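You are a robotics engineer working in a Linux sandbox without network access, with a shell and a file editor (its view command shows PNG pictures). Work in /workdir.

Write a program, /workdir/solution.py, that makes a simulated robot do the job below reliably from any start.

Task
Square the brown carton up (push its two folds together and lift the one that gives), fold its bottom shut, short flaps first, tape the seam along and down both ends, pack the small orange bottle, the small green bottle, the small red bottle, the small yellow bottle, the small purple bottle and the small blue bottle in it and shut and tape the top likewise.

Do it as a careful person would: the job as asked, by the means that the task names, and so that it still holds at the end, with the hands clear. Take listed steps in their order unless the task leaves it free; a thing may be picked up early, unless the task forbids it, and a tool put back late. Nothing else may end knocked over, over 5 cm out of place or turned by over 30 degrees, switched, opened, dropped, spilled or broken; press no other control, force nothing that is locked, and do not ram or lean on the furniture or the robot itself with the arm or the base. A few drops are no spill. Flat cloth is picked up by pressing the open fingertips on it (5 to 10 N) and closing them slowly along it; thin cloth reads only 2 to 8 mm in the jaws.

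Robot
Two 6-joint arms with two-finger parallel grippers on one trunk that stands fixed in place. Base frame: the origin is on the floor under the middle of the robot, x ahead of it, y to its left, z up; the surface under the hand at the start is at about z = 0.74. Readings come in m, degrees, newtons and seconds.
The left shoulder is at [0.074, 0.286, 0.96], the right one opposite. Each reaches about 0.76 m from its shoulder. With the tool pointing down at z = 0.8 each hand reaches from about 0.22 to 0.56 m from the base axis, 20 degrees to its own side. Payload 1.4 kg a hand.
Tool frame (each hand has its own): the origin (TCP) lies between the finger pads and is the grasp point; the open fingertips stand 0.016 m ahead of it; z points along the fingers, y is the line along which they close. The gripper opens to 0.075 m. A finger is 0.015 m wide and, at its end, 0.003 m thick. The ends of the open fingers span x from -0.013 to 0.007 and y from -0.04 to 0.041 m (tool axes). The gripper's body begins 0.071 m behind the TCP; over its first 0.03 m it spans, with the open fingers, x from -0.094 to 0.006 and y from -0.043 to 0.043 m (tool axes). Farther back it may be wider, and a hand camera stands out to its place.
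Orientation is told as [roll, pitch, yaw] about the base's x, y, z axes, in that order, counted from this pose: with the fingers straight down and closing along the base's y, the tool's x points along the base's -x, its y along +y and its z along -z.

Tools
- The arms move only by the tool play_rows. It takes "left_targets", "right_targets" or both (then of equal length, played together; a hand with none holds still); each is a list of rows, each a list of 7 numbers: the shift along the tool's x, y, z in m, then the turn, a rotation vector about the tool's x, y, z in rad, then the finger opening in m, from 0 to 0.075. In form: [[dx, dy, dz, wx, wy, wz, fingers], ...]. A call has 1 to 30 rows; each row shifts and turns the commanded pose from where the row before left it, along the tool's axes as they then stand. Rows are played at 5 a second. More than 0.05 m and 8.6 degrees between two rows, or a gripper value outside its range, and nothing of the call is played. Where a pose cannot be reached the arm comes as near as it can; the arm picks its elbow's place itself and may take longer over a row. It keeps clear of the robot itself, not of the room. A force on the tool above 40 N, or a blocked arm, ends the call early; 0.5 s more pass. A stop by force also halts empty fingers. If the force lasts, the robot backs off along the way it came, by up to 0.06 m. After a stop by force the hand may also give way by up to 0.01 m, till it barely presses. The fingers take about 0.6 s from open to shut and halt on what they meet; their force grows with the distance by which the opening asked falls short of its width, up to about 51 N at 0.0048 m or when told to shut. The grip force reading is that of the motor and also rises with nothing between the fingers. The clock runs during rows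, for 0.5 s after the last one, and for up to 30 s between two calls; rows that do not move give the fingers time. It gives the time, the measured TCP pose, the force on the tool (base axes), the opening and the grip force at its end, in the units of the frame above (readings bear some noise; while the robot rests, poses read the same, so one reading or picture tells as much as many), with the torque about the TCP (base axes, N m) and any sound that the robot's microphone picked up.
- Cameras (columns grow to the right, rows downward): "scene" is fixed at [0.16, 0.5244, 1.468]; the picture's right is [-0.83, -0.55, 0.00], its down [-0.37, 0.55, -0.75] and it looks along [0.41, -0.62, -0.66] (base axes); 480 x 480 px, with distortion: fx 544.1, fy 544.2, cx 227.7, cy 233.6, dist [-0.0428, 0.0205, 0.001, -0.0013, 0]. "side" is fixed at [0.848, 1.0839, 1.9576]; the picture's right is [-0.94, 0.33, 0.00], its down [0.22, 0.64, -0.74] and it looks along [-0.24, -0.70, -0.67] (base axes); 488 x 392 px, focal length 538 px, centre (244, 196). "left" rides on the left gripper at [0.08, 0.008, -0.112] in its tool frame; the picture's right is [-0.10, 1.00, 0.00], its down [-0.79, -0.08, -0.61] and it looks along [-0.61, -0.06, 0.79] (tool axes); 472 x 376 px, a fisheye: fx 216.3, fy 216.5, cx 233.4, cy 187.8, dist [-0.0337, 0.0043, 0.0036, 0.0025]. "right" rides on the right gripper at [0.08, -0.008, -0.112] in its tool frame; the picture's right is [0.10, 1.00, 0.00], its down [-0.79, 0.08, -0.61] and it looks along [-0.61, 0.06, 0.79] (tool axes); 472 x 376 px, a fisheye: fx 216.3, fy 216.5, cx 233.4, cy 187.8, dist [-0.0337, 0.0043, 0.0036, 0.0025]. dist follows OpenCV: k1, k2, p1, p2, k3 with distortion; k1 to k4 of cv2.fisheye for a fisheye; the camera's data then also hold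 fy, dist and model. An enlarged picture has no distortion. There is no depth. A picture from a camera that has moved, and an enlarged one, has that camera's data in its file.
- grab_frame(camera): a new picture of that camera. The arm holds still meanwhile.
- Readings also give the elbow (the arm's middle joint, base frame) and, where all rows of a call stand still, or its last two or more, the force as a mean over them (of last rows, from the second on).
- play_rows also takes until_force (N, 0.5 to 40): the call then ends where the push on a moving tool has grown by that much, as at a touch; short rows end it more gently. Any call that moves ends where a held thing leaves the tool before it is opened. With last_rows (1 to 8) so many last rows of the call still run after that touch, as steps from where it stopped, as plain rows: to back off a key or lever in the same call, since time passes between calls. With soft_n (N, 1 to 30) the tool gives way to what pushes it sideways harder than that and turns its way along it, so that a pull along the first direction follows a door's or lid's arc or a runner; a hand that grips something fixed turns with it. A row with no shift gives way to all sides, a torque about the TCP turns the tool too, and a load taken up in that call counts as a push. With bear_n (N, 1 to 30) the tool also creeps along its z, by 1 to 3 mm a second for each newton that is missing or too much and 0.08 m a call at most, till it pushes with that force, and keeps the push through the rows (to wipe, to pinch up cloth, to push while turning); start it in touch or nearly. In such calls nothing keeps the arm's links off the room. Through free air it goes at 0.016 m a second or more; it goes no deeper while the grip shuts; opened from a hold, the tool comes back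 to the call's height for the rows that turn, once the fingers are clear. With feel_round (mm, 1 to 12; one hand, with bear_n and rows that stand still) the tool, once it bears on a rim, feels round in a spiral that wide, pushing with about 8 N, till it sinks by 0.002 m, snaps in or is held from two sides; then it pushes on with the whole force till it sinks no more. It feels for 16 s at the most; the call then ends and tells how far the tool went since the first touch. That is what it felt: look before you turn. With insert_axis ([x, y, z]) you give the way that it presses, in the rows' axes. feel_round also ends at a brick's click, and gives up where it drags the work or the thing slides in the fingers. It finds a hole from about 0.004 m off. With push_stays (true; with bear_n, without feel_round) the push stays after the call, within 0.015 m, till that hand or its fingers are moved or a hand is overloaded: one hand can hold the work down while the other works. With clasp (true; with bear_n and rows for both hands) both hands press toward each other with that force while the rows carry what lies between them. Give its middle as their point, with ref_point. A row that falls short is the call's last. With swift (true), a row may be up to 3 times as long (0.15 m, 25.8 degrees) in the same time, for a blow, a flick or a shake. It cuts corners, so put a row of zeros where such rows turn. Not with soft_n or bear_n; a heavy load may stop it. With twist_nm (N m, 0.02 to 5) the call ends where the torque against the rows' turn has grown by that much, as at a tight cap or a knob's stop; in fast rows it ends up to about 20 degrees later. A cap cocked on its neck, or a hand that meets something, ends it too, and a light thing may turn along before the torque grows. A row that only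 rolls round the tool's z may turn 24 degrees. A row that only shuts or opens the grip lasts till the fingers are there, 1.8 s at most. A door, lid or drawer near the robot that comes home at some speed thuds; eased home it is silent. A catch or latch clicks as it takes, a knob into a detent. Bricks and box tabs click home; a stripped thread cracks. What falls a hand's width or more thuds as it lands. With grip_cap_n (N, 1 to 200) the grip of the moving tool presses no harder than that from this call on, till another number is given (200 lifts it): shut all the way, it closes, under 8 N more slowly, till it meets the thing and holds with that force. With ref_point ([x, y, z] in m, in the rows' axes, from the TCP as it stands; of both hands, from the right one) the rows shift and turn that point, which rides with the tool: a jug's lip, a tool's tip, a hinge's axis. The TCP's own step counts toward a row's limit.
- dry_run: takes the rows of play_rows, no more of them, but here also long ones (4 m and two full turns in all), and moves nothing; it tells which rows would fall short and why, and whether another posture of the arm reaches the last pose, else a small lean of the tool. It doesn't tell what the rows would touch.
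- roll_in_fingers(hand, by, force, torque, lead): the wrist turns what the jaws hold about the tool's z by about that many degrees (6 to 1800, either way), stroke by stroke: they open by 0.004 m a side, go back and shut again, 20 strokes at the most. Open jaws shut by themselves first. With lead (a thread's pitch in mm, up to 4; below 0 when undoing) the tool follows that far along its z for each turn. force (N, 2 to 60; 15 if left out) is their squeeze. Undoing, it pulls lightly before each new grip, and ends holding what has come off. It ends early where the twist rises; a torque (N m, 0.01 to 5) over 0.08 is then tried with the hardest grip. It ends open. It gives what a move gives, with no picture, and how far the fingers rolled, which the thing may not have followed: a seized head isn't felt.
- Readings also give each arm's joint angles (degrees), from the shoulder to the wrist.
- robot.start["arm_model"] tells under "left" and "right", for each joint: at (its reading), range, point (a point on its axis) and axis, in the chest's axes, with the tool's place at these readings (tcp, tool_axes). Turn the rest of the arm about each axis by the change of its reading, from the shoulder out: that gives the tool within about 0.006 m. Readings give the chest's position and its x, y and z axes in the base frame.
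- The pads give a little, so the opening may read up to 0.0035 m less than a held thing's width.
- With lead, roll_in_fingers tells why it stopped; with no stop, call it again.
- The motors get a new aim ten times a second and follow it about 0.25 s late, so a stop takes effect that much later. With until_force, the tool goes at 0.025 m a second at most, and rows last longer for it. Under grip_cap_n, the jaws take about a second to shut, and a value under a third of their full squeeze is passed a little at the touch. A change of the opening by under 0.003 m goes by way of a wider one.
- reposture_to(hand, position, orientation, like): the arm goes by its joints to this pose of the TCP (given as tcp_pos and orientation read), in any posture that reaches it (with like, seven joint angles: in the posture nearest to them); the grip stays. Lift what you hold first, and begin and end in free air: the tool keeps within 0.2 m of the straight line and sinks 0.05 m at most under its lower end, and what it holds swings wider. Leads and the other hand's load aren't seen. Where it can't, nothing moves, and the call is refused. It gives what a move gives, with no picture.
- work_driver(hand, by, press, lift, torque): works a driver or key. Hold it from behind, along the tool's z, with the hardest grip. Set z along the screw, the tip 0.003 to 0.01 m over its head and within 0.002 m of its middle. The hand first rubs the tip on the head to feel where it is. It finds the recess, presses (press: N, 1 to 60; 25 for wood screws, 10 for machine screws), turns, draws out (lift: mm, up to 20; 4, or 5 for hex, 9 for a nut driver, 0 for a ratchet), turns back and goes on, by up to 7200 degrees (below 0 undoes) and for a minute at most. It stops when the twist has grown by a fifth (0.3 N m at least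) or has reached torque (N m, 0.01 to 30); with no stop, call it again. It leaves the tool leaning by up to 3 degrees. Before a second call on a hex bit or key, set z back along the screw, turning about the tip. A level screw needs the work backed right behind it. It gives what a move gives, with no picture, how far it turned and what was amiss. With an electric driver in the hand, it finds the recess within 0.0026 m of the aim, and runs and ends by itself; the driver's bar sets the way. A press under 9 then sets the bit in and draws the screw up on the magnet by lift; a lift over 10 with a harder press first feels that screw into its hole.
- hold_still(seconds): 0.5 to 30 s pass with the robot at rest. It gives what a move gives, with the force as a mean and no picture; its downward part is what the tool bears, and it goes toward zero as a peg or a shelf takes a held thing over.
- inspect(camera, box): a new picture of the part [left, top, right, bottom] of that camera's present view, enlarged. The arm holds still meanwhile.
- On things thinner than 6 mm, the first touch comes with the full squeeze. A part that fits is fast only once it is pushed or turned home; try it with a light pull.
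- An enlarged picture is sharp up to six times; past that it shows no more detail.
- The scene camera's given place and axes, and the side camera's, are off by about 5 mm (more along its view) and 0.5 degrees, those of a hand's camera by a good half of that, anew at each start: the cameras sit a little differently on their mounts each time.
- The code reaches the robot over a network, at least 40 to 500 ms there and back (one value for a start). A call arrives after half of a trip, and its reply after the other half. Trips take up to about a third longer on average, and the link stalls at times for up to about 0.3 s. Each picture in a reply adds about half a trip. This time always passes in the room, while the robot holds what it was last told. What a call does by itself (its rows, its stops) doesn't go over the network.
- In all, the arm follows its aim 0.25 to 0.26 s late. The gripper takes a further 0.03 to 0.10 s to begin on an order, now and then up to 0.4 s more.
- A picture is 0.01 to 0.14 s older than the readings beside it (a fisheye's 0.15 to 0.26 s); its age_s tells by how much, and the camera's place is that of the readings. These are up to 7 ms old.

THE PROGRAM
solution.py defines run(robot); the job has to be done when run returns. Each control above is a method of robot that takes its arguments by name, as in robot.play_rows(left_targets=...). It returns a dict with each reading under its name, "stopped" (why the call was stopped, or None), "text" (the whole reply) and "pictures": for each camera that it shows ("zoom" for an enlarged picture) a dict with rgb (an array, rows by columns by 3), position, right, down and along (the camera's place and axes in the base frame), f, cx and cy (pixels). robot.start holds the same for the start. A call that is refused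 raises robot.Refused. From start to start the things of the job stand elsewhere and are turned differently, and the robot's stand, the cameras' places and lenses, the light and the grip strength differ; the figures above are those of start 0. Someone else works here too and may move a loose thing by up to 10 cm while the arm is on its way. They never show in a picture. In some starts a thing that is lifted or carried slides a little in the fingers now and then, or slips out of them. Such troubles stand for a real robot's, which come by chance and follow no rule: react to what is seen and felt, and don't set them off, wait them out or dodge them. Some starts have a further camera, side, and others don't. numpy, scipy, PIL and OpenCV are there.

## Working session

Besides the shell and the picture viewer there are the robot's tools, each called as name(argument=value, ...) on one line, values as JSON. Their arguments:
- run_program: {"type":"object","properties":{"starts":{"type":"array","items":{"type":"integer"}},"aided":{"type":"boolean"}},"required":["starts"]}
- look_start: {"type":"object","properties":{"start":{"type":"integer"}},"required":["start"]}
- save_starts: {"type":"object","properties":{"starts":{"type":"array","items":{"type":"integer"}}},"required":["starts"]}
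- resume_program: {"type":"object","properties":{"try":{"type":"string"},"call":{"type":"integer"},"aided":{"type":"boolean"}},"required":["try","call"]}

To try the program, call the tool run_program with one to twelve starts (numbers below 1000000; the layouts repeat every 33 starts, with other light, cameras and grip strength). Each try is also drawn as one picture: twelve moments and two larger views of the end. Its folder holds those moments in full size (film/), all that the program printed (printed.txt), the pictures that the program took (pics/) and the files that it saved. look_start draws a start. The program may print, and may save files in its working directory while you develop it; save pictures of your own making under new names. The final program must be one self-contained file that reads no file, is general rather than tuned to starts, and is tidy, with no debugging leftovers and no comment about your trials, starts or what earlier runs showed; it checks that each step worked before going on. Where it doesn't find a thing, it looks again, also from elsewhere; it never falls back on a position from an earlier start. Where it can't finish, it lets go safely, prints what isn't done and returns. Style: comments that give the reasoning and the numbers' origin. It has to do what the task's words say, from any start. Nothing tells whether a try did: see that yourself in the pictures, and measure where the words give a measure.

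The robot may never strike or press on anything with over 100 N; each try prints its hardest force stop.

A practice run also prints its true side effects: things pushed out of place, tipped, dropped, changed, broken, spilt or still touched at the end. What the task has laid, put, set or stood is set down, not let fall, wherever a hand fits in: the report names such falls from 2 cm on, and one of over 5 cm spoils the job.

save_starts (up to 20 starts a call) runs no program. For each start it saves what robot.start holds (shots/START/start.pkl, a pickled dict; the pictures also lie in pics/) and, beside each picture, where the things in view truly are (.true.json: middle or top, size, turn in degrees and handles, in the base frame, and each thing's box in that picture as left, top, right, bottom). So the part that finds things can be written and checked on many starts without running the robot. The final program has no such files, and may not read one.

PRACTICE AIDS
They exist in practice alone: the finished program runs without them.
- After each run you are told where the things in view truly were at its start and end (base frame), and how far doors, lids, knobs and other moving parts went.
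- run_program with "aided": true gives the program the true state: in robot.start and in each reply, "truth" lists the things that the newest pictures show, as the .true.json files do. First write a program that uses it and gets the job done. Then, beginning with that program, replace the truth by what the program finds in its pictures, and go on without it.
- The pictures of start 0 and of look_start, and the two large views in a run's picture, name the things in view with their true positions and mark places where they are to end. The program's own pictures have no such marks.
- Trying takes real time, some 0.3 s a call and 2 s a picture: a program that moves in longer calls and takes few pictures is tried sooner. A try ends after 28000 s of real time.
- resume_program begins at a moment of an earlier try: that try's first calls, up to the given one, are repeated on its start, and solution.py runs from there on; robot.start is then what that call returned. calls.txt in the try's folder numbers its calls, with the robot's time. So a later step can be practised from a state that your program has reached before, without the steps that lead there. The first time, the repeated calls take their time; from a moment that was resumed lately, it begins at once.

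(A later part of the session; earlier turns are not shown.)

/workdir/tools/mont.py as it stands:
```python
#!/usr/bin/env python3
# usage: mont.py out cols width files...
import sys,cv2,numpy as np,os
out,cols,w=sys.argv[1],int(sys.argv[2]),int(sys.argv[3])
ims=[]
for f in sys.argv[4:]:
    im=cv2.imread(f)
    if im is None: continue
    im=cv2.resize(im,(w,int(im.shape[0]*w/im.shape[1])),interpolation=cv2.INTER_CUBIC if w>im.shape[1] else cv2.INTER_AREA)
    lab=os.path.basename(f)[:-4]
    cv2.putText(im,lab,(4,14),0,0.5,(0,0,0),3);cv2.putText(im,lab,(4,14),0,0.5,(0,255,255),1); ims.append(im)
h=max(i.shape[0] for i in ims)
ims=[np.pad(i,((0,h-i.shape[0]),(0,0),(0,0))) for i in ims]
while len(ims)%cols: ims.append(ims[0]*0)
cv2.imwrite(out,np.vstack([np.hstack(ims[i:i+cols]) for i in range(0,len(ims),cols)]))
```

```bash
cd /workdir; cat src/job2.py; cat src/dbg.py src/devrun.py
```

```text
# The gun as balls, and the two grips on its handle. Only the second leaves the wrist room for the whole stroke.
GUN_BALLS = np.array([(*p, 0.031) for p in ROLL + ring(0.027, n=6)] + [(0.1, -0.025, 0, 0.028)] +
                     [(0.138, -0.045, z, 0.016) for z in (-0.014, 0.014)] + [(x, -0.018, 0, 0.017) for x in (-0.05, -0.08, -0.11, -0.14)])
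CARRY_GRIP = at(vec(-0.052, -0.018, -0.018), rot(Y, -25) @ DOWN)
WORK_GRIP = at(vec(-0.047, -0.018, -0.018), rot(Z, 180) @ DOWN)
GUN_WEIGHT = 4.3


def gun_stand(S):
    """Where the gun lies ready: at the table's edge, turned so far that the wrist gets round to the working grip."""
    p = vec(max(S.edge + 0.035, 0.27), min(0.27, S.gun_home[1, 3] - 0.045), TABLE + GUN_HEIGHT)
    return at(p, rot(Z, bearing("left", p) + 72), level(WORK_GRIP[:3, 3]))


def take_gun(A, S, grip):
    for _ in range(5):
        guess = S.gun
        A.travel("left", shifted(guess @ grip, 0.1 * Z), 0.06)
        S.gun = gun_in(S.view("left"))
        if S.gun is None:
            S.gun = guess
            find_gun(A, S)
        elif (gap(S.gun, guess) < vec(0.025, 12)).all():
            T = S.gun @ grip
            print("   gun", (S.gun[:3, 3] - TRUTH["blue tape gun"]["centre"]).round(3), round(yaw_of(S.gun) - TRUTH["blue tape gun"]["yaw"])) if not MOCK else 0  # DBG
            A.move("left", backed(T, 0.045), speed=0.08)
            A.settle("left")
            A.move("left", T, speed=0.06)
            A.settle("left")
            if 0.019 < A.fingers("left", 0) < 0.026 or MOCK:
                lay, S.gun = S.gun, None
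                A.carry("left", np.c_[apply(inv(grip), GUN_BALLS[:, :3]), GUN_BALLS[:, 3]], weight=GUN_WEIGHT, middle=apply(inv(grip), 0.02 * X))
                A.move("left", shifted(T, 0.03 * Z), speed=0.06)
                state(A, "lifted", ["left"])  # DBG
                return lay
            A.fingers("left", 0.06)
    raise Trouble("the tape gun could not be gripped")


def put_gun(A, S, G, grip):
    A.point["left"] = TIP
    A.travel("left", shifted(G @ grip, 0.025 * Z))
    A.settle("left", 0.003)
    A.move("left", G @ grip, push=-GUN_WEIGHT * Z, speed=0.03)
    A.carry("left")
    A.push["left"] = NONE
    A.ease_off("left")
    A.fingers("left", 0.06)
    state(A, "put", ["left"])  # DBG
    S.gun = G
    A.move("left", backed(G @ grip, 0.07), speed=0.08)


def ready_gun(A, S):
    S.gun_home = take_gun(A, S, CARRY_GRIP)
    put_gun(A, S, gun_stand(S), CARRY_GRIP)


def return_gun(A, S):
    take_gun(A, S, CARRY_GRIP)
    put_gun(A, S, S.gun_home, CARRY_GRIP)
    rest(A, *HANDS)


# The upper flaps of the standing carton, by their place in Sight.angles, and the way that each one's wall faces.
NEAR, FAR, RIGHT, LEFT = 1, 2, 3, 4
OUT = {NEAR: X, FAR: -X, RIGHT: Y, LEFT: -Y}


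def facing(flap, angle):
    return OUT[flap] * cosd(angle) + Z * sind(angle)


def flap_point(flap, angle, along, depth, off):
    """A point at off over a flap's outer face, seen from the rim."""
    hinge = LONG * OUT[flap] - CARD * Z + along * Y if flap < RIGHT else WIDE * OUT[flap] + along * X
    return hinge + depth * facing(flap, angle + 90) + (CARD + off) * facing(flap, angle)


class Fold:
    """A fingertip's work on one flap. lean gives the tool's axes, seen from the rim, for each angle of the flap."""

    def __init__(self, S, hand, flap, along, depth, lean, finger=0.0):
        self.S, self.A, self.hand, self.other = S, S.arms, hand, HANDS[hand == "left"]
        self.flap, self.along, self.depth, self.lean, self.finger = flap, along, depth, lean, finger
        self.opening = min(2 * abs(finger), OPEN)

    def place(self, angle, off=0.0):
        R = self.lean(angle)
        corner = vec(-0.005 * np.tanh(4 * facing(self.flap, angle) @ R[:, 0]), self.finger, 0)
        return self.S.rim @ at(flap_point(self.flap, angle, self.along, self.depth, off), R, TIP + corner)

    def force(self, angle):
        """A crease yields at 0.19 N m (short flap) or 0.27 N m (long flap), after 14 degrees of spring."""
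        moment = (0.19 if self.flap < RIGHT else 0.27) * np.clip(0.3 + (angle - self.S.angles[self.flap]) / 20, 0, 1)
        return -moment / self.depth * self.S.rim[:3, :3] @ facing(self.flap, angle)

    def come(self, *cameras):
        self.A.travel(self.hand, shifted(self.place(self.S.angles[self.flap], 0.028), 0.01 * Z), self.opening)
        self.S.look(self.hand, *cameras, shift=1, turn=4)

    def bend(self, end, weight, brace):
        """Bends the flap to end. The other hand bears down with weight, and meets the share brace of the sideways push."""
        A, start, stay = self.A, self.S.angles[self.flap], self.A.goal[self.other]
        A.move(self.hand, [self.place(start, off) for off in (0.016, 0.006)], speed=0.06)
        A.settle(self.hand)
        state(A, "ready %d" % self.flap)  # DBG
        A.play({self.hand: A.path(self.hand, self.place(start), push=self.force(start)),
                self.other: A.path(self.other, push=-weight * Z - brace * level(self.force(start)))})
        for angles in np.linspace(start, end + 0.1 * (end - start), 21)[1:].clip(max=end).reshape(4, -1):
            A.follow({self.hand: [(self.place(a), self.opening, self.force(a)) for a in angles],
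                      self.other: [(stay, A.grip[self.other], -weight * Z - brace * level(self.force(a))) for a in angles]}, *HANDS)
            state(A, "fold %.0f" % angles[-1])  # DBG
        if not MOCK: zoom(A.robot, "scene", self.S.rim[:3, 3], 0.16)  # DBG
        self.S.angles[self.flap] = min(end, 90)
        A.trim = {hand: NONE for hand in HANDS}
        folded(self.S, self.flap, end)  # DBG


def from_left(lean):
    """The tool's axes, seen from the rim, when it leans to the left with its camera on that side."""
    return rot(X, lean) @ axes(-Z, x=-Y)


def fold_short(A, S):
    """Folds the short flaps in, and leaves one finger of the left hand standing on each."""
    far = Fold(S, "left", FAR, -0.002, 0.041, lambda a: rot(Y, 8 - a / 11) @ from_left(32 - a / 22), 0.0375)

    def anchor():
        return S.rim @ at(flap_point(FAR, S.angles[FAR], 0.008, 0.02, -CARD / 2), far.lean(0))

    # A crease takes ten times the force that slides the carton, so the left hand holds the far end meanwhile.
    A.travel("left", backed(anchor(), 0.08), 0.06)
    S.look("scene", "left")
    pinch(A, "left", anchor())
    near = Fold(S, "right", NEAR, 0.026, 0.031, lambda a: rot(Z, 160) @ tool(54 - a / 25, a / 30 - 22, 108), -0.0385)
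    near.come("scene")
    near.bend(92, 0, 1)
    A.fingers("left", OPEN)
    A.move("left", far.place(S.angles[FAR], 0.018), speed=0.08)
    S.look("left", shift=0.7, turn=4)
    far.bend(93, 5.5, 0.8)


def fold_long(A, S):
    """Folds the long flaps over the short ones, and leaves one finger of the right hand standing on each."""
    back = S.rim[:3, 0]
    A.both(None, [shifted(A.goal["right"], d) for d in (0.01 * Z + 0.008 * back, 0.025 * Z + 0.07 * back)], (-7 * Z, NONE))
    # A fingertip grips only within 38 degrees of a face's normal, so it comes upright as its flap goes down.
    right = Fold(S, "right", RIGHT, 0.01, 0.04, lambda a: rot(Z, 160) @ tool(8 - a / 11, a / 13 - 54, -40))
    right.come()
    right.bend(45, 7, 0.9)
    # From here on the long flap keeps the short ones down.
    A.both(None, None, (-6 * Z, -6 * Z - 1.5 * S.rim[:3, 1]))
    A.move("left", backed(A.goal["left"], 0.09), speed=0.08)
    A.play({"right": [(right.place(a), 0, -6 * Z - 2 * cosd(a) * S.rim[:3, 1]) for a in range(50, 91, 8)]})
    A.move("right", push=-12 * Z)
    state(A, "right down")  # DBG
    S.angles[RIGHT] = 90
    left = Fold(S, "left", LEFT, 0.047, 0.042, lambda a: rot(Y, 0.31 * a) @ from_left(np.interp(a, (20, 90), (55, 31))))
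    left.come()
    left.bend(90, 12, 0.6)
    # The right hand lets its flap rise and takes it down again with open fingers, so that the second one lands on the left flap.
    A.move("right", push=-5 * Z)
    A.move("right", [right.place(70), right.place(45), shifted(right.place(35), 0.03 * Z)], speed=0.05)
    S.angles[RIGHT] = 50
    both = Fold(S, "right", RIGHT, -0.06, 0.036, lambda a: rot(Z, 238) @ rot(Y, -34) @ DOWN, -0.037)
    both.come()
    both.bend(90, 8, 0.6)
    A.both(None, None, (-3 * Z, -13 * Z))
    A.move("left", shifted(A.goal["left"], 0.04 * Z), speed=0.04)
    state(A, "held")  # DBG


def tape(A, S):
    """Rolls one strip up the near end, along the seam and down the far end, while the right hand holds the carton down."""
    take_gun(A, S, WORK_GRIP)
    A.point["left"] = apply(inv(WORK_GRIP), ROLLER)
    S.look("scene", "right", shift=0.7, turn=4, angles=(1, 0, 0, 3, 3))
    seam = S.rim @ pose(NONE, rot(Z, 180))
    ahead, end = seam[:3, 0], LONG + CARD + 0.012

    def gun(s, z, lean, y=0.0):
        return seam @ at(vec(s, y, z), rot(Y, lean) @ np.column_stack([-Z, -X, Y]), ROLLER) @ WORK_GRIP

    def where(tag):  # DBG
        state(A, "%s %s" % (tag, apply(inv(seam), A.tip("left")).round(3)), ["left"])  # DBG

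    A.travel("left", gun(-end - 0.03, -0.06, -15))
    A.move("left", gun(-end - 0.01, -0.06, -15), speed=0.05)
    A.settle("left")
    A.both(gun(-end, -0.06, -15), None, (5.5 * ahead, -13 * Z - 3 * ahead), speed=0.02)
    where("wall")  # DBG
    if not MOCK: zoom(A.robot, "scene", apply(seam, -0.08 * X), 0.13)  # DBG
    for z in (-0.035, -0.01):
        A.follow({"left": A.path("left", gun(-end, z, -15), push=5.5 * ahead + Z, speed=0.025)}, "left", normal=ahead)
        where("up")  # DBG
    A.both(gun(-end, 0.018, -12), None, (2.5 * ahead + Z, -13 * Z), speed=0.025)
    where("edge")  # DBG
    A.move("left", gun(-0.07, 0.022, -12), push=ahead, speed=0.03)
    A.trim["left"] = level(A.trim["left"])
    A.move("left", gun(-0.066, 0.016, -10), push=ahead - 8 * Z, speed=0.02)
    where("top")  # DBG
    A.follow({"left": A.path("left", gun(-0.052, 0.016, -10), push=2 * ahead - 9 * Z, speed=0.02)}, "left", normal=Z)
    where("top")  # DBG
    if not MOCK: zoom(A.robot, "scene", apply(seam, -0.05 * X), 0.13)  # DBG
    # The roller and the tape now hold the flaps, and the right hand makes way.
    A.ease_off("right")
    A.move("right", backed(A.goal["right"], 0.04), speed=0.05)
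    hold = seam @ at(vec(-0.02, -0.04, CARD), rot(Z, 70) @ rot(Y, -28) @ DOWN)
    A.travel("right", shifted(hold, 0.03 * Z - 0.08 * seam[:3, 1]), 0)
    for s, lean in ((-0.01, 5), (0.03, 15), (0.066, 52)):
        A.follow({"left": A.path("left", gun(s, 0.016, lean), push=2 * ahead - 8 * Z, speed=0.03, spin=15)}, "left", normal=Z)
        where("top")  # DBG
    A.travel("right", shifted(hold, 0.015 * Z))
    A.settle("right", 0.003)
    A.move("right", hold, push=-14 * Z, speed=0.03)
    A.move("left", [gun(0.085, 0.014, 52), gun(end + 0.006, 0.008, 52)], push=2 * ahead - 3 * Z, speed=0.03)
    where("over")  # DBG
    A.move("left", gun(end + 0.004, -0.012, 52), push=-2 * Z, speed=0.03)
    A.trim["left"] = NONE
    A.both(gun(end, -0.018, 52), None, (-6 * ahead - 2 * Z, -14 * Z + 3 * ahead), speed=0.02)
    where("far")  # DBG
    for z in (-0.045, -0.07, -0.09):
        A.follow({"left": A.path("left", gun(end, z, 54), push=-6 * ahead - 2 * Z, speed=0.03)}, "left", normal=ahead)
        where("down")  # DBG
    # Drawn away from the wall with the gun tipped back, the tape runs over the blade.
    A.both(gun(end + 0.02, -0.09, 45), None, (NONE, -14 * Z), speed=0.03, spin=20)
    for s, lean in ((0.04, 30), (0.06, 15), (0.08, 0), (0.1, -15)):
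        where("off")  # DBG
        if "snap" not in A.heard:
            A.move("left", gun(end + s, -0.095, lean), speed=0.03, spin=20)
    where("off")  # DBG
    A.heard = ""
    A.ease_off("right")
    A.move("right", backed(A.goal["right"], 0.05), speed=0.06)
    rest(A, "right")
    put_gun(A, S, gun_stand(S), WORK_GRIP)
    for e in (ahead, -ahead):  # DBG
        if not MOCK: A.travel("right", viewpoint(A, "right", S.rim[:3, 3] + 0.085 * e - 0.04 * Z, e), OPEN); S.view("right")  # DBG
    if not MOCK: rest(A, *HANDS); zoom(A.robot, "scene", S.rim[:3, 3], 0.13)  # DBG


def clasp(A, S, depth, end, roll=0.0, squeeze=4.5):
    """Takes the carton between the hands at depth under its rim, rolls it about that line, and brings it to the level pose end.

    The two fingertips of the open left hand turn it; the shut right hand is the bearing on the other side.
    """
    def middle():
        return pose(apply(S.rim, -depth * Z), axes(Z, y=-S.rim[:3, 1]))

    def hands(M, s, off=0.0):
        wall = (WIDE + CARD + off) * Y
        return (M @ at(wall + off * Z, rot(Y, roll * (s - 0.5)) @ rot(X, -54) @ axes(-Z, x=Y), TIP - 0.005 * X),
                M @ at(off * Z - wall, rot(Y, roll * (s - 0.5) / 5 - 24) @ rot(X, 48) @ axes(-Z, x=Y), TIP + 0.005 * X))

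    for hand, T, opening in zip(HANDS, hands(middle(), 0, 0.03), (OPEN, 0)):
        A.travel(hand, T, opening)
    S.look(*CAMERAS, angles=(1, 2, 2, 2, 2))
    start = middle()
    A.both(*(shifted(T, -0.01 * Z) for T in hands(start, 0, 0.01)), speed=0.06)
    for hand in HANDS:
        A.settle(hand, 0.003)
    A.both(*hands(start, 0), np.outer((-1, 1), squeeze * start[:3, 1]), speed=0.02)
    state(A, "clasped")  # DBG
    grip, paths = inv(start) @ S.rim, {hand: [] for hand in HANDS}
    for s, lift in [(0, 0.004), (0, 0.008)] + [(s, 0.012) for s in np.linspace(0, 1, 21)] + [(1, 0.006), (1, 0), (1, -0.004)]:
        M = blend(start, shifted(end, start[2, 3] * Z), s)
        S.rim = M @ pose(NONE, rot(Y, roll * s)) @ grip
        S.seat()
        for hand, T in zip(HANDS, hands(shifted(middle(), lift * bool(roll) * Z), s)):
            paths[hand].append((T, A.grip[hand], -SIDE[hand] * squeeze * M[:3, 1]))
    for part in (slice(0, 9), slice(9, 16), slice(16, 23), slice(23, None)):
        A.follow({hand: path[part] for hand, path in paths.items()}, *HANDS, normal=end[:3, 1])
        if not MOCK: zoom(A.robot, "scene", start[:3, 3], 0.16)  # DBG
        state(A, "rolled")  # DBG
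    A.ease_off(*HANDS)
    A.both(*hands(middle(), 1, 0.03), speed=0.05)


def turn_over(A, S):
    """Stands the carton on its taped end, by two quarter turns: that is as far as the left wrist rolls."""
    S.rim, S.angles = S.rim @ pose(-HIGH * Z, rot(Y, 180)), np.r_[180 - S.angles[0], np.zeros(4), np.full(4, 90)]
    for depth in (0.056, 0.045):
        clasp(A, S, depth, work_place(S) @ pose(NONE, rot(Z, 180)), -90)
    rest(A, "left")
    S.look("scene", "right")


# Where the bottles' feet go, seen from the rim: 3 to 4 mm from the walls, and the corners first, which leaves the middle 13 mm a side.
SLOTS = [(-0.055, -0.031), (-0.055, 0.031), (0.055, -0.031), (0.055, 0.031), (0, -0.031), (0, 0.027)]


def stow(A, S, hold, slot):
    """Stands the held bottle in the carton. The hand only fits near the middle, so the bottle leans that way till it is let go."""
    def holding(foot, tilt, yaw):
        return S.rim @ pose(foot + (CARD - HIGH + ROUND * sind(np.hypot(*tilt))) * Z, rot(X, tilt[0]) @ rot(Y, tilt[1]) @ rot(Z, yaw - yaw_of(hold))) @ hold

    def merit(foot, tilt, yaw):
        T = holding(foot, tilt, yaw)
        return min(room(body("right", shifted(T, 0.006 * Z), 0.036), walls), margin("right", shifted(T, 0.06 * Z)) / 1500) - 0.0005 * np.hypot(*tilt)

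    foot, entry, walls = vec(*slot, 0), vec(0.3 * slot[0], 0.75 * slot[1], 0), S.solids()
    tilts = grid(np.arange(-10, 11, 2.5), np.arange(-10, 11, 2.5), 0)[:, :2]
    tilt, yaw = max(((t, yaw) for t in tilts for yaw in (0, -20, 20, -40, 40, 80)), key=lambda c: merit(foot, *c))
    first = max(tilts, key=lambda t: merit(entry, t, yaw))
    print("   stow", slot, tilt, yaw, first, round(merit(foot, tilt, yaw) * 1000))  # DBG
    # Over the flaps the arm reaches only with the bottle leaning toward it.
    A.travel("right", holding(entry + 0.2 * Z, (-6, 22), yaw))
    S.look("scene", "right", shift=1, turn=4, angles=(1, 2, 2, 2, 2))
    A.move("right", [holding(entry + 0.2 * Z, (-6, 22), yaw), holding(entry + 0.122 * Z, first / 2 + (0, 6), yaw)], speed=0.08)
    S.look("right", shift=0.5, turn=2, angles=(0, 1, 1, 1, 1))
    A.move("right", holding(entry + 0.118 * Z, first / 2 + (0, 6), yaw), speed=0.05)
    A.settle("right")
    for T in (holding(entry + 0.07 * Z, first, yaw), holding(entry + 0.012 * Z, first, yaw), holding(foot + 0.008 * Z, tilt, yaw)):
        A.follow({"right": A.path("right", T, speed=0.05)}, "right")
        state(A, "in", ["right"])  # DBG
    set_bottle(A, holding(foot, tilt, yaw), 0.044)
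    A.move("right", [shifted(A.goal["right"], 0.025 * Z), holding(entry + 0.11 * Z, (0, 6), yaw)], speed=0.06)
    S.view("right"); stowed(S)  # DBG


def pack(A, S):
    for colour, slot in zip(HUES, SLOTS):
        if colour not in S.packed:
            stow(A, S, take_bottle(A, S, colour, (12, 20, 28)), slot)
            S.packed.append(colour)
    rest(A, "right")


STEPS += [ready_gun, fold_short, fold_long, tape, turn_over, pack, fold_short, fold_long, tape, return_gun]


# ---- practice helpers ----
import pickle, time
np.set_printoptions(precision=4, suppress=True, linewidth=200)
TRUTH = {}
def truth(r):
    for t in r.get('truth', []): TRUTH.pop(t['name'], None); TRUTH[t['name']] = t
    return {t['name']: t for t in r.get('truth', [])}
def zoom(robot, cam, P, half=0.15):
    c = robot.start['pictures'].get(cam) if cam in ('scene', 'side') else None
    if c is None:
        c = CAMS.get(cam) if cam in ('scene', 'side') else None
    if c is None:
        c = CAMS[cam] = robot.grab_frame(camera=cam)['pictures'][cam]
    q = project(c, P); h = c['f'] * half / np.linalg.norm(np.asarray(P) - c['position'])
    H, W = c['rgb'].shape[:2]
    q = np.clip(q, h, [W - h, H - h])
    r = robot.inspect(camera=cam, box=[int(max(q[0] - h, 0)), int(max(q[1] - h, 0)), int(min(q[0] + h, W)), int(min(q[1] + h, H))])
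    return r
CAMS = {}
def state(A, tag='', hands=HANDS, r=None):
    t = TRUTH
    s = '%s #%d' % (tag, A.robot.n)
    for h in hands:
        e = -A.miss(h) * 1000
        w = np.degrees(rotvec(A.read(h)[:3, :3] @ A.goal[h][:3, :3].T))
        s += ' | %s e(%.0f %.0f %.0f; %.0f %.0f %.0f) F(%.1f %.1f %.1f) w%.1f' % (h[0], *e, *w, *A.force(h), A.width(h) * 1000)
    c = truth(A.last).get('brown carton')
    if c: s += ' | C %s y%.0f t%.0f' % (c['centre'], c.get('yaw', 999), c.get('tilt', 999))
    for n, v in sorted(truth(A.last).items()):
        if 'wall' in n and ' W' not in s: s += ' W%.0f' % (180 - v['now'] if 'back' in n else v['now'])
        if 'flap' in n and abs(v['now']) > 2: s += ' %s%.0f' % (''.join(w[0] for w in n.split()[2:]).replace('bf', 'B').replace('tf', 'T'), v['now'])
    g = t.get('blue tape gun')
    if g and abs(g['centre'][2] - 0.769) > 0.001: s += ' | G %s y%.0f t%.0f' % (g['centre'], g['yaw'], g['tilt'])
    for l in A.last['text'].split('\n'):
        if not l.startswith(('left_', 'right_', 'chest', 'time_s', 'stop', 'left hand out', 'right hand out')) and 'joints allow' not in l: s += '\n      > ' + l
    print(s)
import os
RUNNO = int(os.path.basename(os.getcwd()).split('_')[0]) if '/runs/' in os.getcwd() else 0
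STARTNO = int(os.getcwd().split('start')[-1].split('_')[0]) if RUNNO else 0
VAR = STARTNO // 33 % 4
class Logged:
    def __init__(s, robot):
        s.r = robot; s.start = robot.start; s.Refused = robot.Refused; s.f = open('log.pkl', 'wb'); s.A = s.S = None; s.n = 0; s.stage = None
    def __getattr__(s, name):
        def call(**k):
            r = getattr(s.r, name)(**k); s.n += 1
            truth(r)
            pickle.dump(dict(name=name, args=k, n=s.n, wall=time.time(), stage=s.stage, reply={a: b for a, b in r.items() if a != 'pictures'}, arms=s.A and {k: v for k, v in vars(s.A).items() if k not in ('robot', 'last', 'things')}, truth=TRUTH, sight=s.S and {k: v for k, v in vars(s.S).items() if k not in ('arms', 'views')}), s.f); s.f.flush()
            return r
        return call
def begin(robot):
    import json, glob
    for f in glob.glob('/workdir/shots/%d/pics/*.true.json' % (STARTNO % 33)): truth({'truth': json.load(open(f))['things']})
    robot = Logged(robot); truth(robot.start); robot.A = Arms(robot); robot.S = Sight(robot.A); first = None
    if robot.start['time_s'] > 0:
        for p in sorted(glob.glob('/workdir/runs/*_start%d/marks.pkl' % STARTNO)):
            for l in pickle.load(open(p, 'rb')):
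                if abs(l['time'] - robot.start['time_s']) < 0.5 and np.abs(np.subtract(l['pos'], robot.start['left_tcp_pos'] + robot.start['right_tcp_pos'])).max() < 0.001:
                    vars(robot.A).update(l['arms']); TRUTH.update(l['truth']); vars(robot.S).update(l['sight']); robot.n = l['n']; first = l['stage']
        assert first, 'no mark'
    return robot, robot.A, robot.S, first
MARKS = []
def mark(A, stage):
    import copy
    r = A.robot; A.last = r.hold_still(seconds=0.5)
    MARKS.append(copy.deepcopy(dict(n=r.n, stage=stage, time=A.last['time_s'], pos=list(A.last['left_tcp_pos']) + list(A.last['right_tcp_pos']), truth=TRUTH,
        arms={k: v for k, v in vars(A).items() if k not in ('robot', 'last', 'things')}, sight={k: v for k, v in vars(r.S).items() if k != 'arms'})))
    pickle.dump(MARKS, open('marks.pkl', 'wb')); print('== %s @%d t=%.0f' % (stage, r.n, A.last['time_s']))
def spotted(S, name, cam, seen):
    print('  spot#%d %s' % (S.arms.robot.n, name), *['%s(%.0f %.0f; %.2f)' % (c[0], *(p - TRUTH['small %s bottle' % c]['centre'])[:2] * 1000, s) for c, (p, s) in seen.items() if 'small %s bottle' % c in TRUTH])
import sys, builtins
_out = open('out.txt', 'w') if RUNNO else sys.stdout
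def print(*a, **k): builtins.print(*a, **k, file=_out, flush=True)
MOCK = False

def skew(): return ([90] + [180 - v['now'] if 'back' in n else v['now'] for n, v in TRUTH.items() if 'wall' in n])[-1]
def rim():
    c = TRUTH['brown carton']; R = rot(Z, c['yaw']); w = skew()
    return pose(c['centre'] + R @ vec(0.055 * cosd(w), 0.0018 + 0.055 * sind(w), 0.0625), R)
def report(S, cams, good):
    W = S.solids(); c = TRUTH.get('brown carton', dict(centre=NONE, yaw=0)); T = min((W[6][0], W[9][0]), key=lambda T: np.linalg.norm(T[:3, 3] - c['centre']))
    print('  look#%d %s q%s K(%.3f %.3f %.3f; %.0f) %s err(%.0f %.0f %.0f; %.0f)' % (S.arms.robot.n, ''.join(n[0] for n in cams), np.round(good, 2), *S.rim[:3, 3], atan2d(S.rim[1, 0], S.rim[0, 0]), ' '.join('%.0f' % a for a in S.angles), *(T[:3, 3] - c['centre']) * 1000, wrap(2 * (atan2d(T[1, 0], T[0, 0]) - c['yaw'])) / 2),
          *[S.arms.off[n].round(1) for n in cams if n in HANDS])
    s = np.linspace(-1, 1, 9); o = np.ones(9); P = np.vstack([np.c_[s, -o, o], np.c_[o, -o, -s], np.c_[-s, -o, -o], np.c_[-o, -o, s]])
    for n, cam in cams.items():
        cam = S.corrected(n, cam); im = cam['rgb'][:, :, ::-1].copy()
        for T, h in W: cv2.polylines(im, [((project(cam, apply(T, P * h)) - .5) * 16).astype(np.int32)], True, (0, 255, 0), 1, cv2.LINE_AA, 4)
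        cv2.imwrite('L%03d_%s.png' % (S.arms.robot.n, n), cv2.addWeighted(im, 0.45, cam['rgb'][:, :, ::-1].copy(), 0.55, 0))
def viewpoint(A, hand, P, normal, n=1500):
    rng = np.random.default_rng(1); free = A.freedom(hand, 0.075); best = (-9, ik(hand, A.goal[hand]))
    for i in range(n):
        q = np.clip(best[1] + rng.normal(size=6) * rng.choice([5, 15, 40]), *LIMITS.T); T = fk(hand, q); d = apply(T, vec(0.08, 0, -0.112)) - P
        v = -unit(d) @ T[:3, :3]
        s = min(unit(d) @ normal, 0.75) + 3 * min(v @ vec(-0.2, 0, 0.98) - 0.85, 0) - 2 * abs(np.linalg.norm(d) - 0.2)
        if s > best[0] and free(T).min() > 0.03: best = s, q
    return fk(hand, best[1])
def folded(S, flap, end):
    if MOCK: return
    which = 'top' if S.packed else 'bottom'
    a = sorted(v['now'] for n, v in TRUTH.items() if which + ' flap' in n and (('left' in n or 'right' in n) == (flap < 3)))
    if 'truth' in S.arms.last and a[flap % 2] < end - 22: raise Trouble('TRUE flap %d at %s' % (flap, a))
def stowed(S):
    print('   packed', *['%s(%.0f %.0f %.0f; t%.0f)' % (n.split()[1][0], *apply(inv(S.rim), v['centre']) * 1000, v.get('tilt', 0)) for n, v in TRUTH.items() if 'bottle' in n and np.abs(apply(inv(S.rim), v['centre'])[:2]).max() < 0.08])


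def run(robot):
    robot, A, S, first = begin(robot)
    names = ['%d%s' % (i, s.__name__) for i, s in enumerate(STEPS)]
    try:
        for name, step in list(zip(names, STEPS))[int(''.join(c for c in first if c.isdigit())) if first else 0:STOP]:
            mark(A, name); step(A, S)
        mark(A, '%dnext' % min(STOP, len(STEPS)))
    except Exception as t:
        import traceback; print('TROUBLE', t if isinstance(t, Trouble) else traceback.format_exc()); state(A, 'end')
        if not MOCK: zoom(robot, 'scene', vec(0.42, 0.03, 0.82), 0.22); robot.grab_frame(camera='left'); robot.grab_frame(camera='right')
STOP = 10
```

resume_program(try="044_start2", call=148, aided=true)

```text
start 2: the program ran to its end; ended at 438 s after 47 calls; force stops 0; side effects: order carton left bottom is still touched; order carton right bottom is still touched; order carton front bottom is still touched; picture: runs/048_start2/film.png
truly, at the start (base frame, m): brown carton middle [0.439, 0.024, 0.742], turned -16.0 degrees; small orange bottle middle [0.37, -0.221, 0.793], turned -96.0 degrees; brown carton inside top [0.424, -0.03, 0.798], turned -16.0 degrees; small green bottle middle [0.451, -0.28, 0.793], turned 164.0 degrees; small red bottle middle [0.532, -0.175, 0.793], turned -165.0 degrees; small yellow bottle middle [0.561, -0.367, 0.793], turned 27.0 degrees; small purple bottle middle [0.321, -0.143, 0.793], turned 124.0 degrees; small blue bottle middle [0.359, -0.426, 0.793], turned -112.0 degrees; brown carton left bottom flap middle [0.391, -0.053, 0.748], turned to 0.0 degrees (shut 90.0, open 0.0); brown carton left wall middle [0.415, 0.031, 0.748], turned to 2.0 degrees (shut 90.0, open 0.0); brown carton front bottom flap middle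 [0.414, -0.063, 0.742], turned to 0.0 degrees (shut 90.0, open 0.0); brown carton left top flap middle [0.44, 0.114, 0.748], turned to 0.0 degrees (shut 90.0, open 0.0); brown carton front top flap middle [0.465, 0.111, 0.742], turned to 0.0 degrees (shut 90.0, open 0.0); brown carton back bottom flap middle [0.52, -0.094, 0.749], turned to 0.0 degrees (shut 90.0, open 0.0); brown carton back wall middle [0.545, -0.007, 0.749], turned to 178.0 degrees (shut 90.0, open 0.0); brown carton back top flap middle [0.57, 0.081, 0.749], turned to 0.0 degrees (shut 90.0, open 0.0)
truly, at the end (base frame, m): brown carton middle [0.374, 0.081, 0.858], turned -155.0 degrees; small orange bottle middle [0.359, -0.322, 0.793], turned -114.0 degrees; brown carton inside top [0.398, 0.03, 0.915], turned -155.0 degrees; small green bottle middle [0.451, -0.28, 0.793], turned 164.0 degrees; small red bottle middle [0.524, -0.228, 0.793], turned -171.0 degrees; small yellow bottle middle [0.561, -0.367, 0.793], turned 27.0 degrees; small purple bottle middle [0.298, -0.282, 0.793], turned 97.0 degrees; small blue bottle middle [0.359, -0.426, 0.793], turned -112.0 degrees; brown carton right bottom flap middle [0.352, 0.009, 0.913], turned to 98.3 degrees (shut 90.0, open 0.0); brown carton left bottom flap middle [0.452, 0.054, 0.928], turned to 66.9 degrees (shut 90.0, open 0.0); brown carton right wall middle [0.327, -0.005, 0.858], turned to 92.7 degrees (shut 90.0, open 0.0); brown carton front bottom flap middle [0.374, 0.081, 0.949], turned to -0.3 degrees (shut 90.0, open 0.0); brown carton back bottom flap middle [0.429, -0.022, 0.949], turned to -6.4 degrees (shut 90.0, open 0.0); brown carton back wall middle [0.428, -0.019, 0.858], turned to 87.3 degrees (shut 90.0, open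 0.0); brown carton left wall middle [0.475, 0.066, 0.858], turned to 92.7 degrees (shut 90.0, open 0.0); brown carton right top flap middle [0.327, -0.004, 0.772], turned to 0.6 degrees (shut 90.0, open 0.0)
truly, parts that move: brown carton left bottom flap turns from 90 (shut) to 0 (open) degrees: 0 at the start, 0 to 66.9 on the way, 66.9 at the end; brown carton left wall turns from 90 (shut) to 0 (open) degrees: 2 at the start, 2 to 93.1 on the way, 92.7 at the end; brown carton front bottom flap turns from 90 (shut) to 0 (open) degrees: 0 at the start, -0.4 to 0.1 on the way, -0.3 at the end; brown carton left top flap turns from 90 (shut) to 0 (open) degrees: 0 at the start, -0.1 to 0 on the way, -0.1 at the end; brown carton front top flap turns from 90 (shut) to 0 (open) degrees: 0 at the start, 0 to 1 on the way, 1 at the end; brown carton back bottom flap turns from 90 (shut) to 0 (open) degrees: 0 at the start, -6.4 to 0 on the way, -6.4 at the end; brown carton back wall turns from 90 (shut) to 0 (open) degrees: 178 at the start, 86.9 to 178 on the way, 87.3 at the end; brown carton back top flap turns from 90 (shut) to 0 (open) degrees: 0 at the start, 0 to 1.6 on the way, 1.6 at the end
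```

```bash
cd /workdir; cat tools/o tools/show tools/looks; tools/o 48 2; ls runs/048_start2/pics
```

```text
#!/bin/bash
# o run start [from-pattern] : out.txt, compact
sed -n "/${3:-.}/,\$p" /workdir/runs/$(printf %03d $1)_start$2/out.txt | sed -E 's/ -0( |\)|;)/ 0\1/g; s/ -0( |\)|;)/ 0\1/g; s/ 0 0 0 0 err/ err/; s/([ (\[-])0\./\1./g; s/, / /g; s/  +/ /g; s/ w0\.0//g' | cut -c1-${4:-200}
#!/bin/bash
# show N [cols] [width] [rundir]: last N pictures of the last run -> v/a.png
d=${4:-$(/workdir/tools/last 1)}; python3 /workdir/tools/mont.py /workdir/v/a.png ${2:-3} ${3:-440} $(ls $d/pics/*.png | tail -$1)
#!/bin/bash
# looks N [cols] [width] [rundir]: last N overlays (and last zoom) of the last run -> v/a.png
d=${4:-$(/workdir/tools/last 1)}; python3 /workdir/tools/mont.py /workdir/v/a.png ${2:-4} ${3:-380} $(ls $d/L*.png | tail -$1) $(ls $d/pics/*zoom.png 2>/dev/null | tail -1)
== 5ready_gun @149 t=350
 gun [-.009 .001 -. ] 0
lifted #155 | l e(-5 0 -4; 0 1 0) F(-1.1 -.5 -5.0) w21.8 | C [.377 .084 .858] y-155 t90 bB-6 W91 | G [.482 .269 .79] y-6 t2
put #159 | l e(0 0 0; 1 -1 0) F(.0 .1 .5) w59.9 | C [.377 .084 .858] y-155 t90 bB-6 W91
== 6fold_short @161 t=378
 look#164 sl q0.9 K(.398 .028 .920; -155) 90 0 0 -7 -2 err(-3 -5 -1; 0) [ 1.1 .8 -.7 1. .5 .6]
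pinched #168 | l e(-0 -1 0; 0 0 0) F(-.6 -.1 .7) w2.6 | C [.383 .086 .859] y-155 t90 bB-6 W90 lB8
 look#171 rs q0.92 K(.403 .030 .920; -155) 89 1 3 -6 -1 err(-4 -5 0; 0) [.6 .2 .4 1.3 1.8 1.8]
ready 1 #173 | l e(0 -1 -1; 0 0 0) F(-.3 1.7 2.6) w2.6 | r e(0 0 1; 0 0 0) F(-1.8 .9 .8) w74.7 | C [.383 .086 .858] y-155 t90 bB-6 W90 lB8
fold 26 #175 | l e(-2 -3 -1; 0 0 0) F(4.0 3.0 2.0) w2.6 | r e(1 1 2; 1 0 0) F(-4.0 -3.8 1.6) w74.7 | C [.383 .086 .858] y-155 t90 bB-6 W90 lB8 rB23
fold 51 #176 | l e(-1 -2 0; 0 0 0) F(1.9 2.8 1.9) w2.6 | r e(1 0 1; 1 -1 0) F(-3.9 -2.2 4.8) w74.7 | C [.383 .085 .858] y-155 t90 bB-6 W90 lB8 rB44
fold 76 #177 | l e(-0 -1 0; 0 0 0) F(-.6 2.2 1.7) w2.6 | r e(1 1 0; 1 0 0) F(-1.0 -2.0 4.8) w75.1 | C [.383 .085 .858] y-155 t90 bB-6 W90 lB8 rB67
fold 92 #178 | l e(2 1 0; 0 0 0) F(-.1 .8 1.9) w2.6 | r e(-1 1 -3; 0 0 0) F(.8 -.1 4.3) w75.1 | C [.383 .085 .858] y-155 t90 bB-6 W90 lB8 rB86
 look#183 l q0.8 K(.401 .030 .920; -156) 91 90 2 -8 -1 err(-5 -3 -1; -1) [ .9 .9 -.5 1. .4 .6]
ready 2 #186 | l e(-0 0 0; 0 0 0) F(-.5 .8 -.6) w74.7 | r e(-3 -1 -8; -1 1 0) F(1.4 .9 3.6) w75.1 | C [.381 .085 .859] y-155 t90 bB-6 W90 rB96
fold 27 #188 | l e(-4 4 -3; 0 1 0) F(2.5 4.7 1.3) w75.1 | r e(-2 -2 -8; -1 1 0) F(-3.9 -2.1 3.2) w74.7 | C [.372 .082 .86] y-153 t90 bB-6 W93 lB16 rB99
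fold 52 #189 | l e(3 5 0; 1 0 0) F(1.6 5.0 4.7) w75.1 | r e(-3 -2 -8; -1 1 0) F(-2.7 -3.3 2.4) w74.7 | C [.372 .08 .858] y-154 t90 bB-6 W93 lB28 rB99
 parted 190 3
fold 77 #190 | l e(8 -1 3; 1 -1 0) F(1.9 1.7 4.4) w75.1 | r e(-3 -2 -8; -2 2 1) F(-2.2 -1.9 2.9) w74.7 | C [.373 .08 .858] y-154 t90 bB-6 W93 lB51 rB98
fold 93 #191 | l e(8 -1 7; 0 -3 1) F(-.2 1.2 5.9) w75.1 | r e(-3 -2 -7; -3 3 1) F(-1.3 -.8 2.7) w74.7 | C [.374 .081 .858] y-155 t90 bB-6 W93 lB66 rB98
TROUBLE TRUE flap 2 at [66.4 98.3]
end #192 | l e(8 -1 7; 0 -3 1) F(-.2 1.2 5.9) w75.1 | r e(-3 -2 -7; -3 3 1) F(-1.3 -.8 2.7) w74.7 | C [.374 .081 .858] y-155 t90 bB-6 W93 lB66 rB98
188_left.json
188_left.png
201_scene.json
201_scene.png
202_left.json
202_left.png
208_right.json
208_right.png
209_scene.json
209_scene.png
217_scene.json
217_scene.png
218_zoom.json
218_zoom.png
221_left.json
221_left.png
230_zoom.json
230_zoom.png
231_zoom.json
231_zoom.png
232_left.json
232_left.png
233_right.json
233_right.png
```

```bash
cd /workdir; python3 tools/mont.py v/a.png 3 520 runs/048_start2/pics/{218_zoom,230_zoom,232_left,233_right,221_left}.png runs/048_start2/L183_left.png
```

```text
(no output)
```

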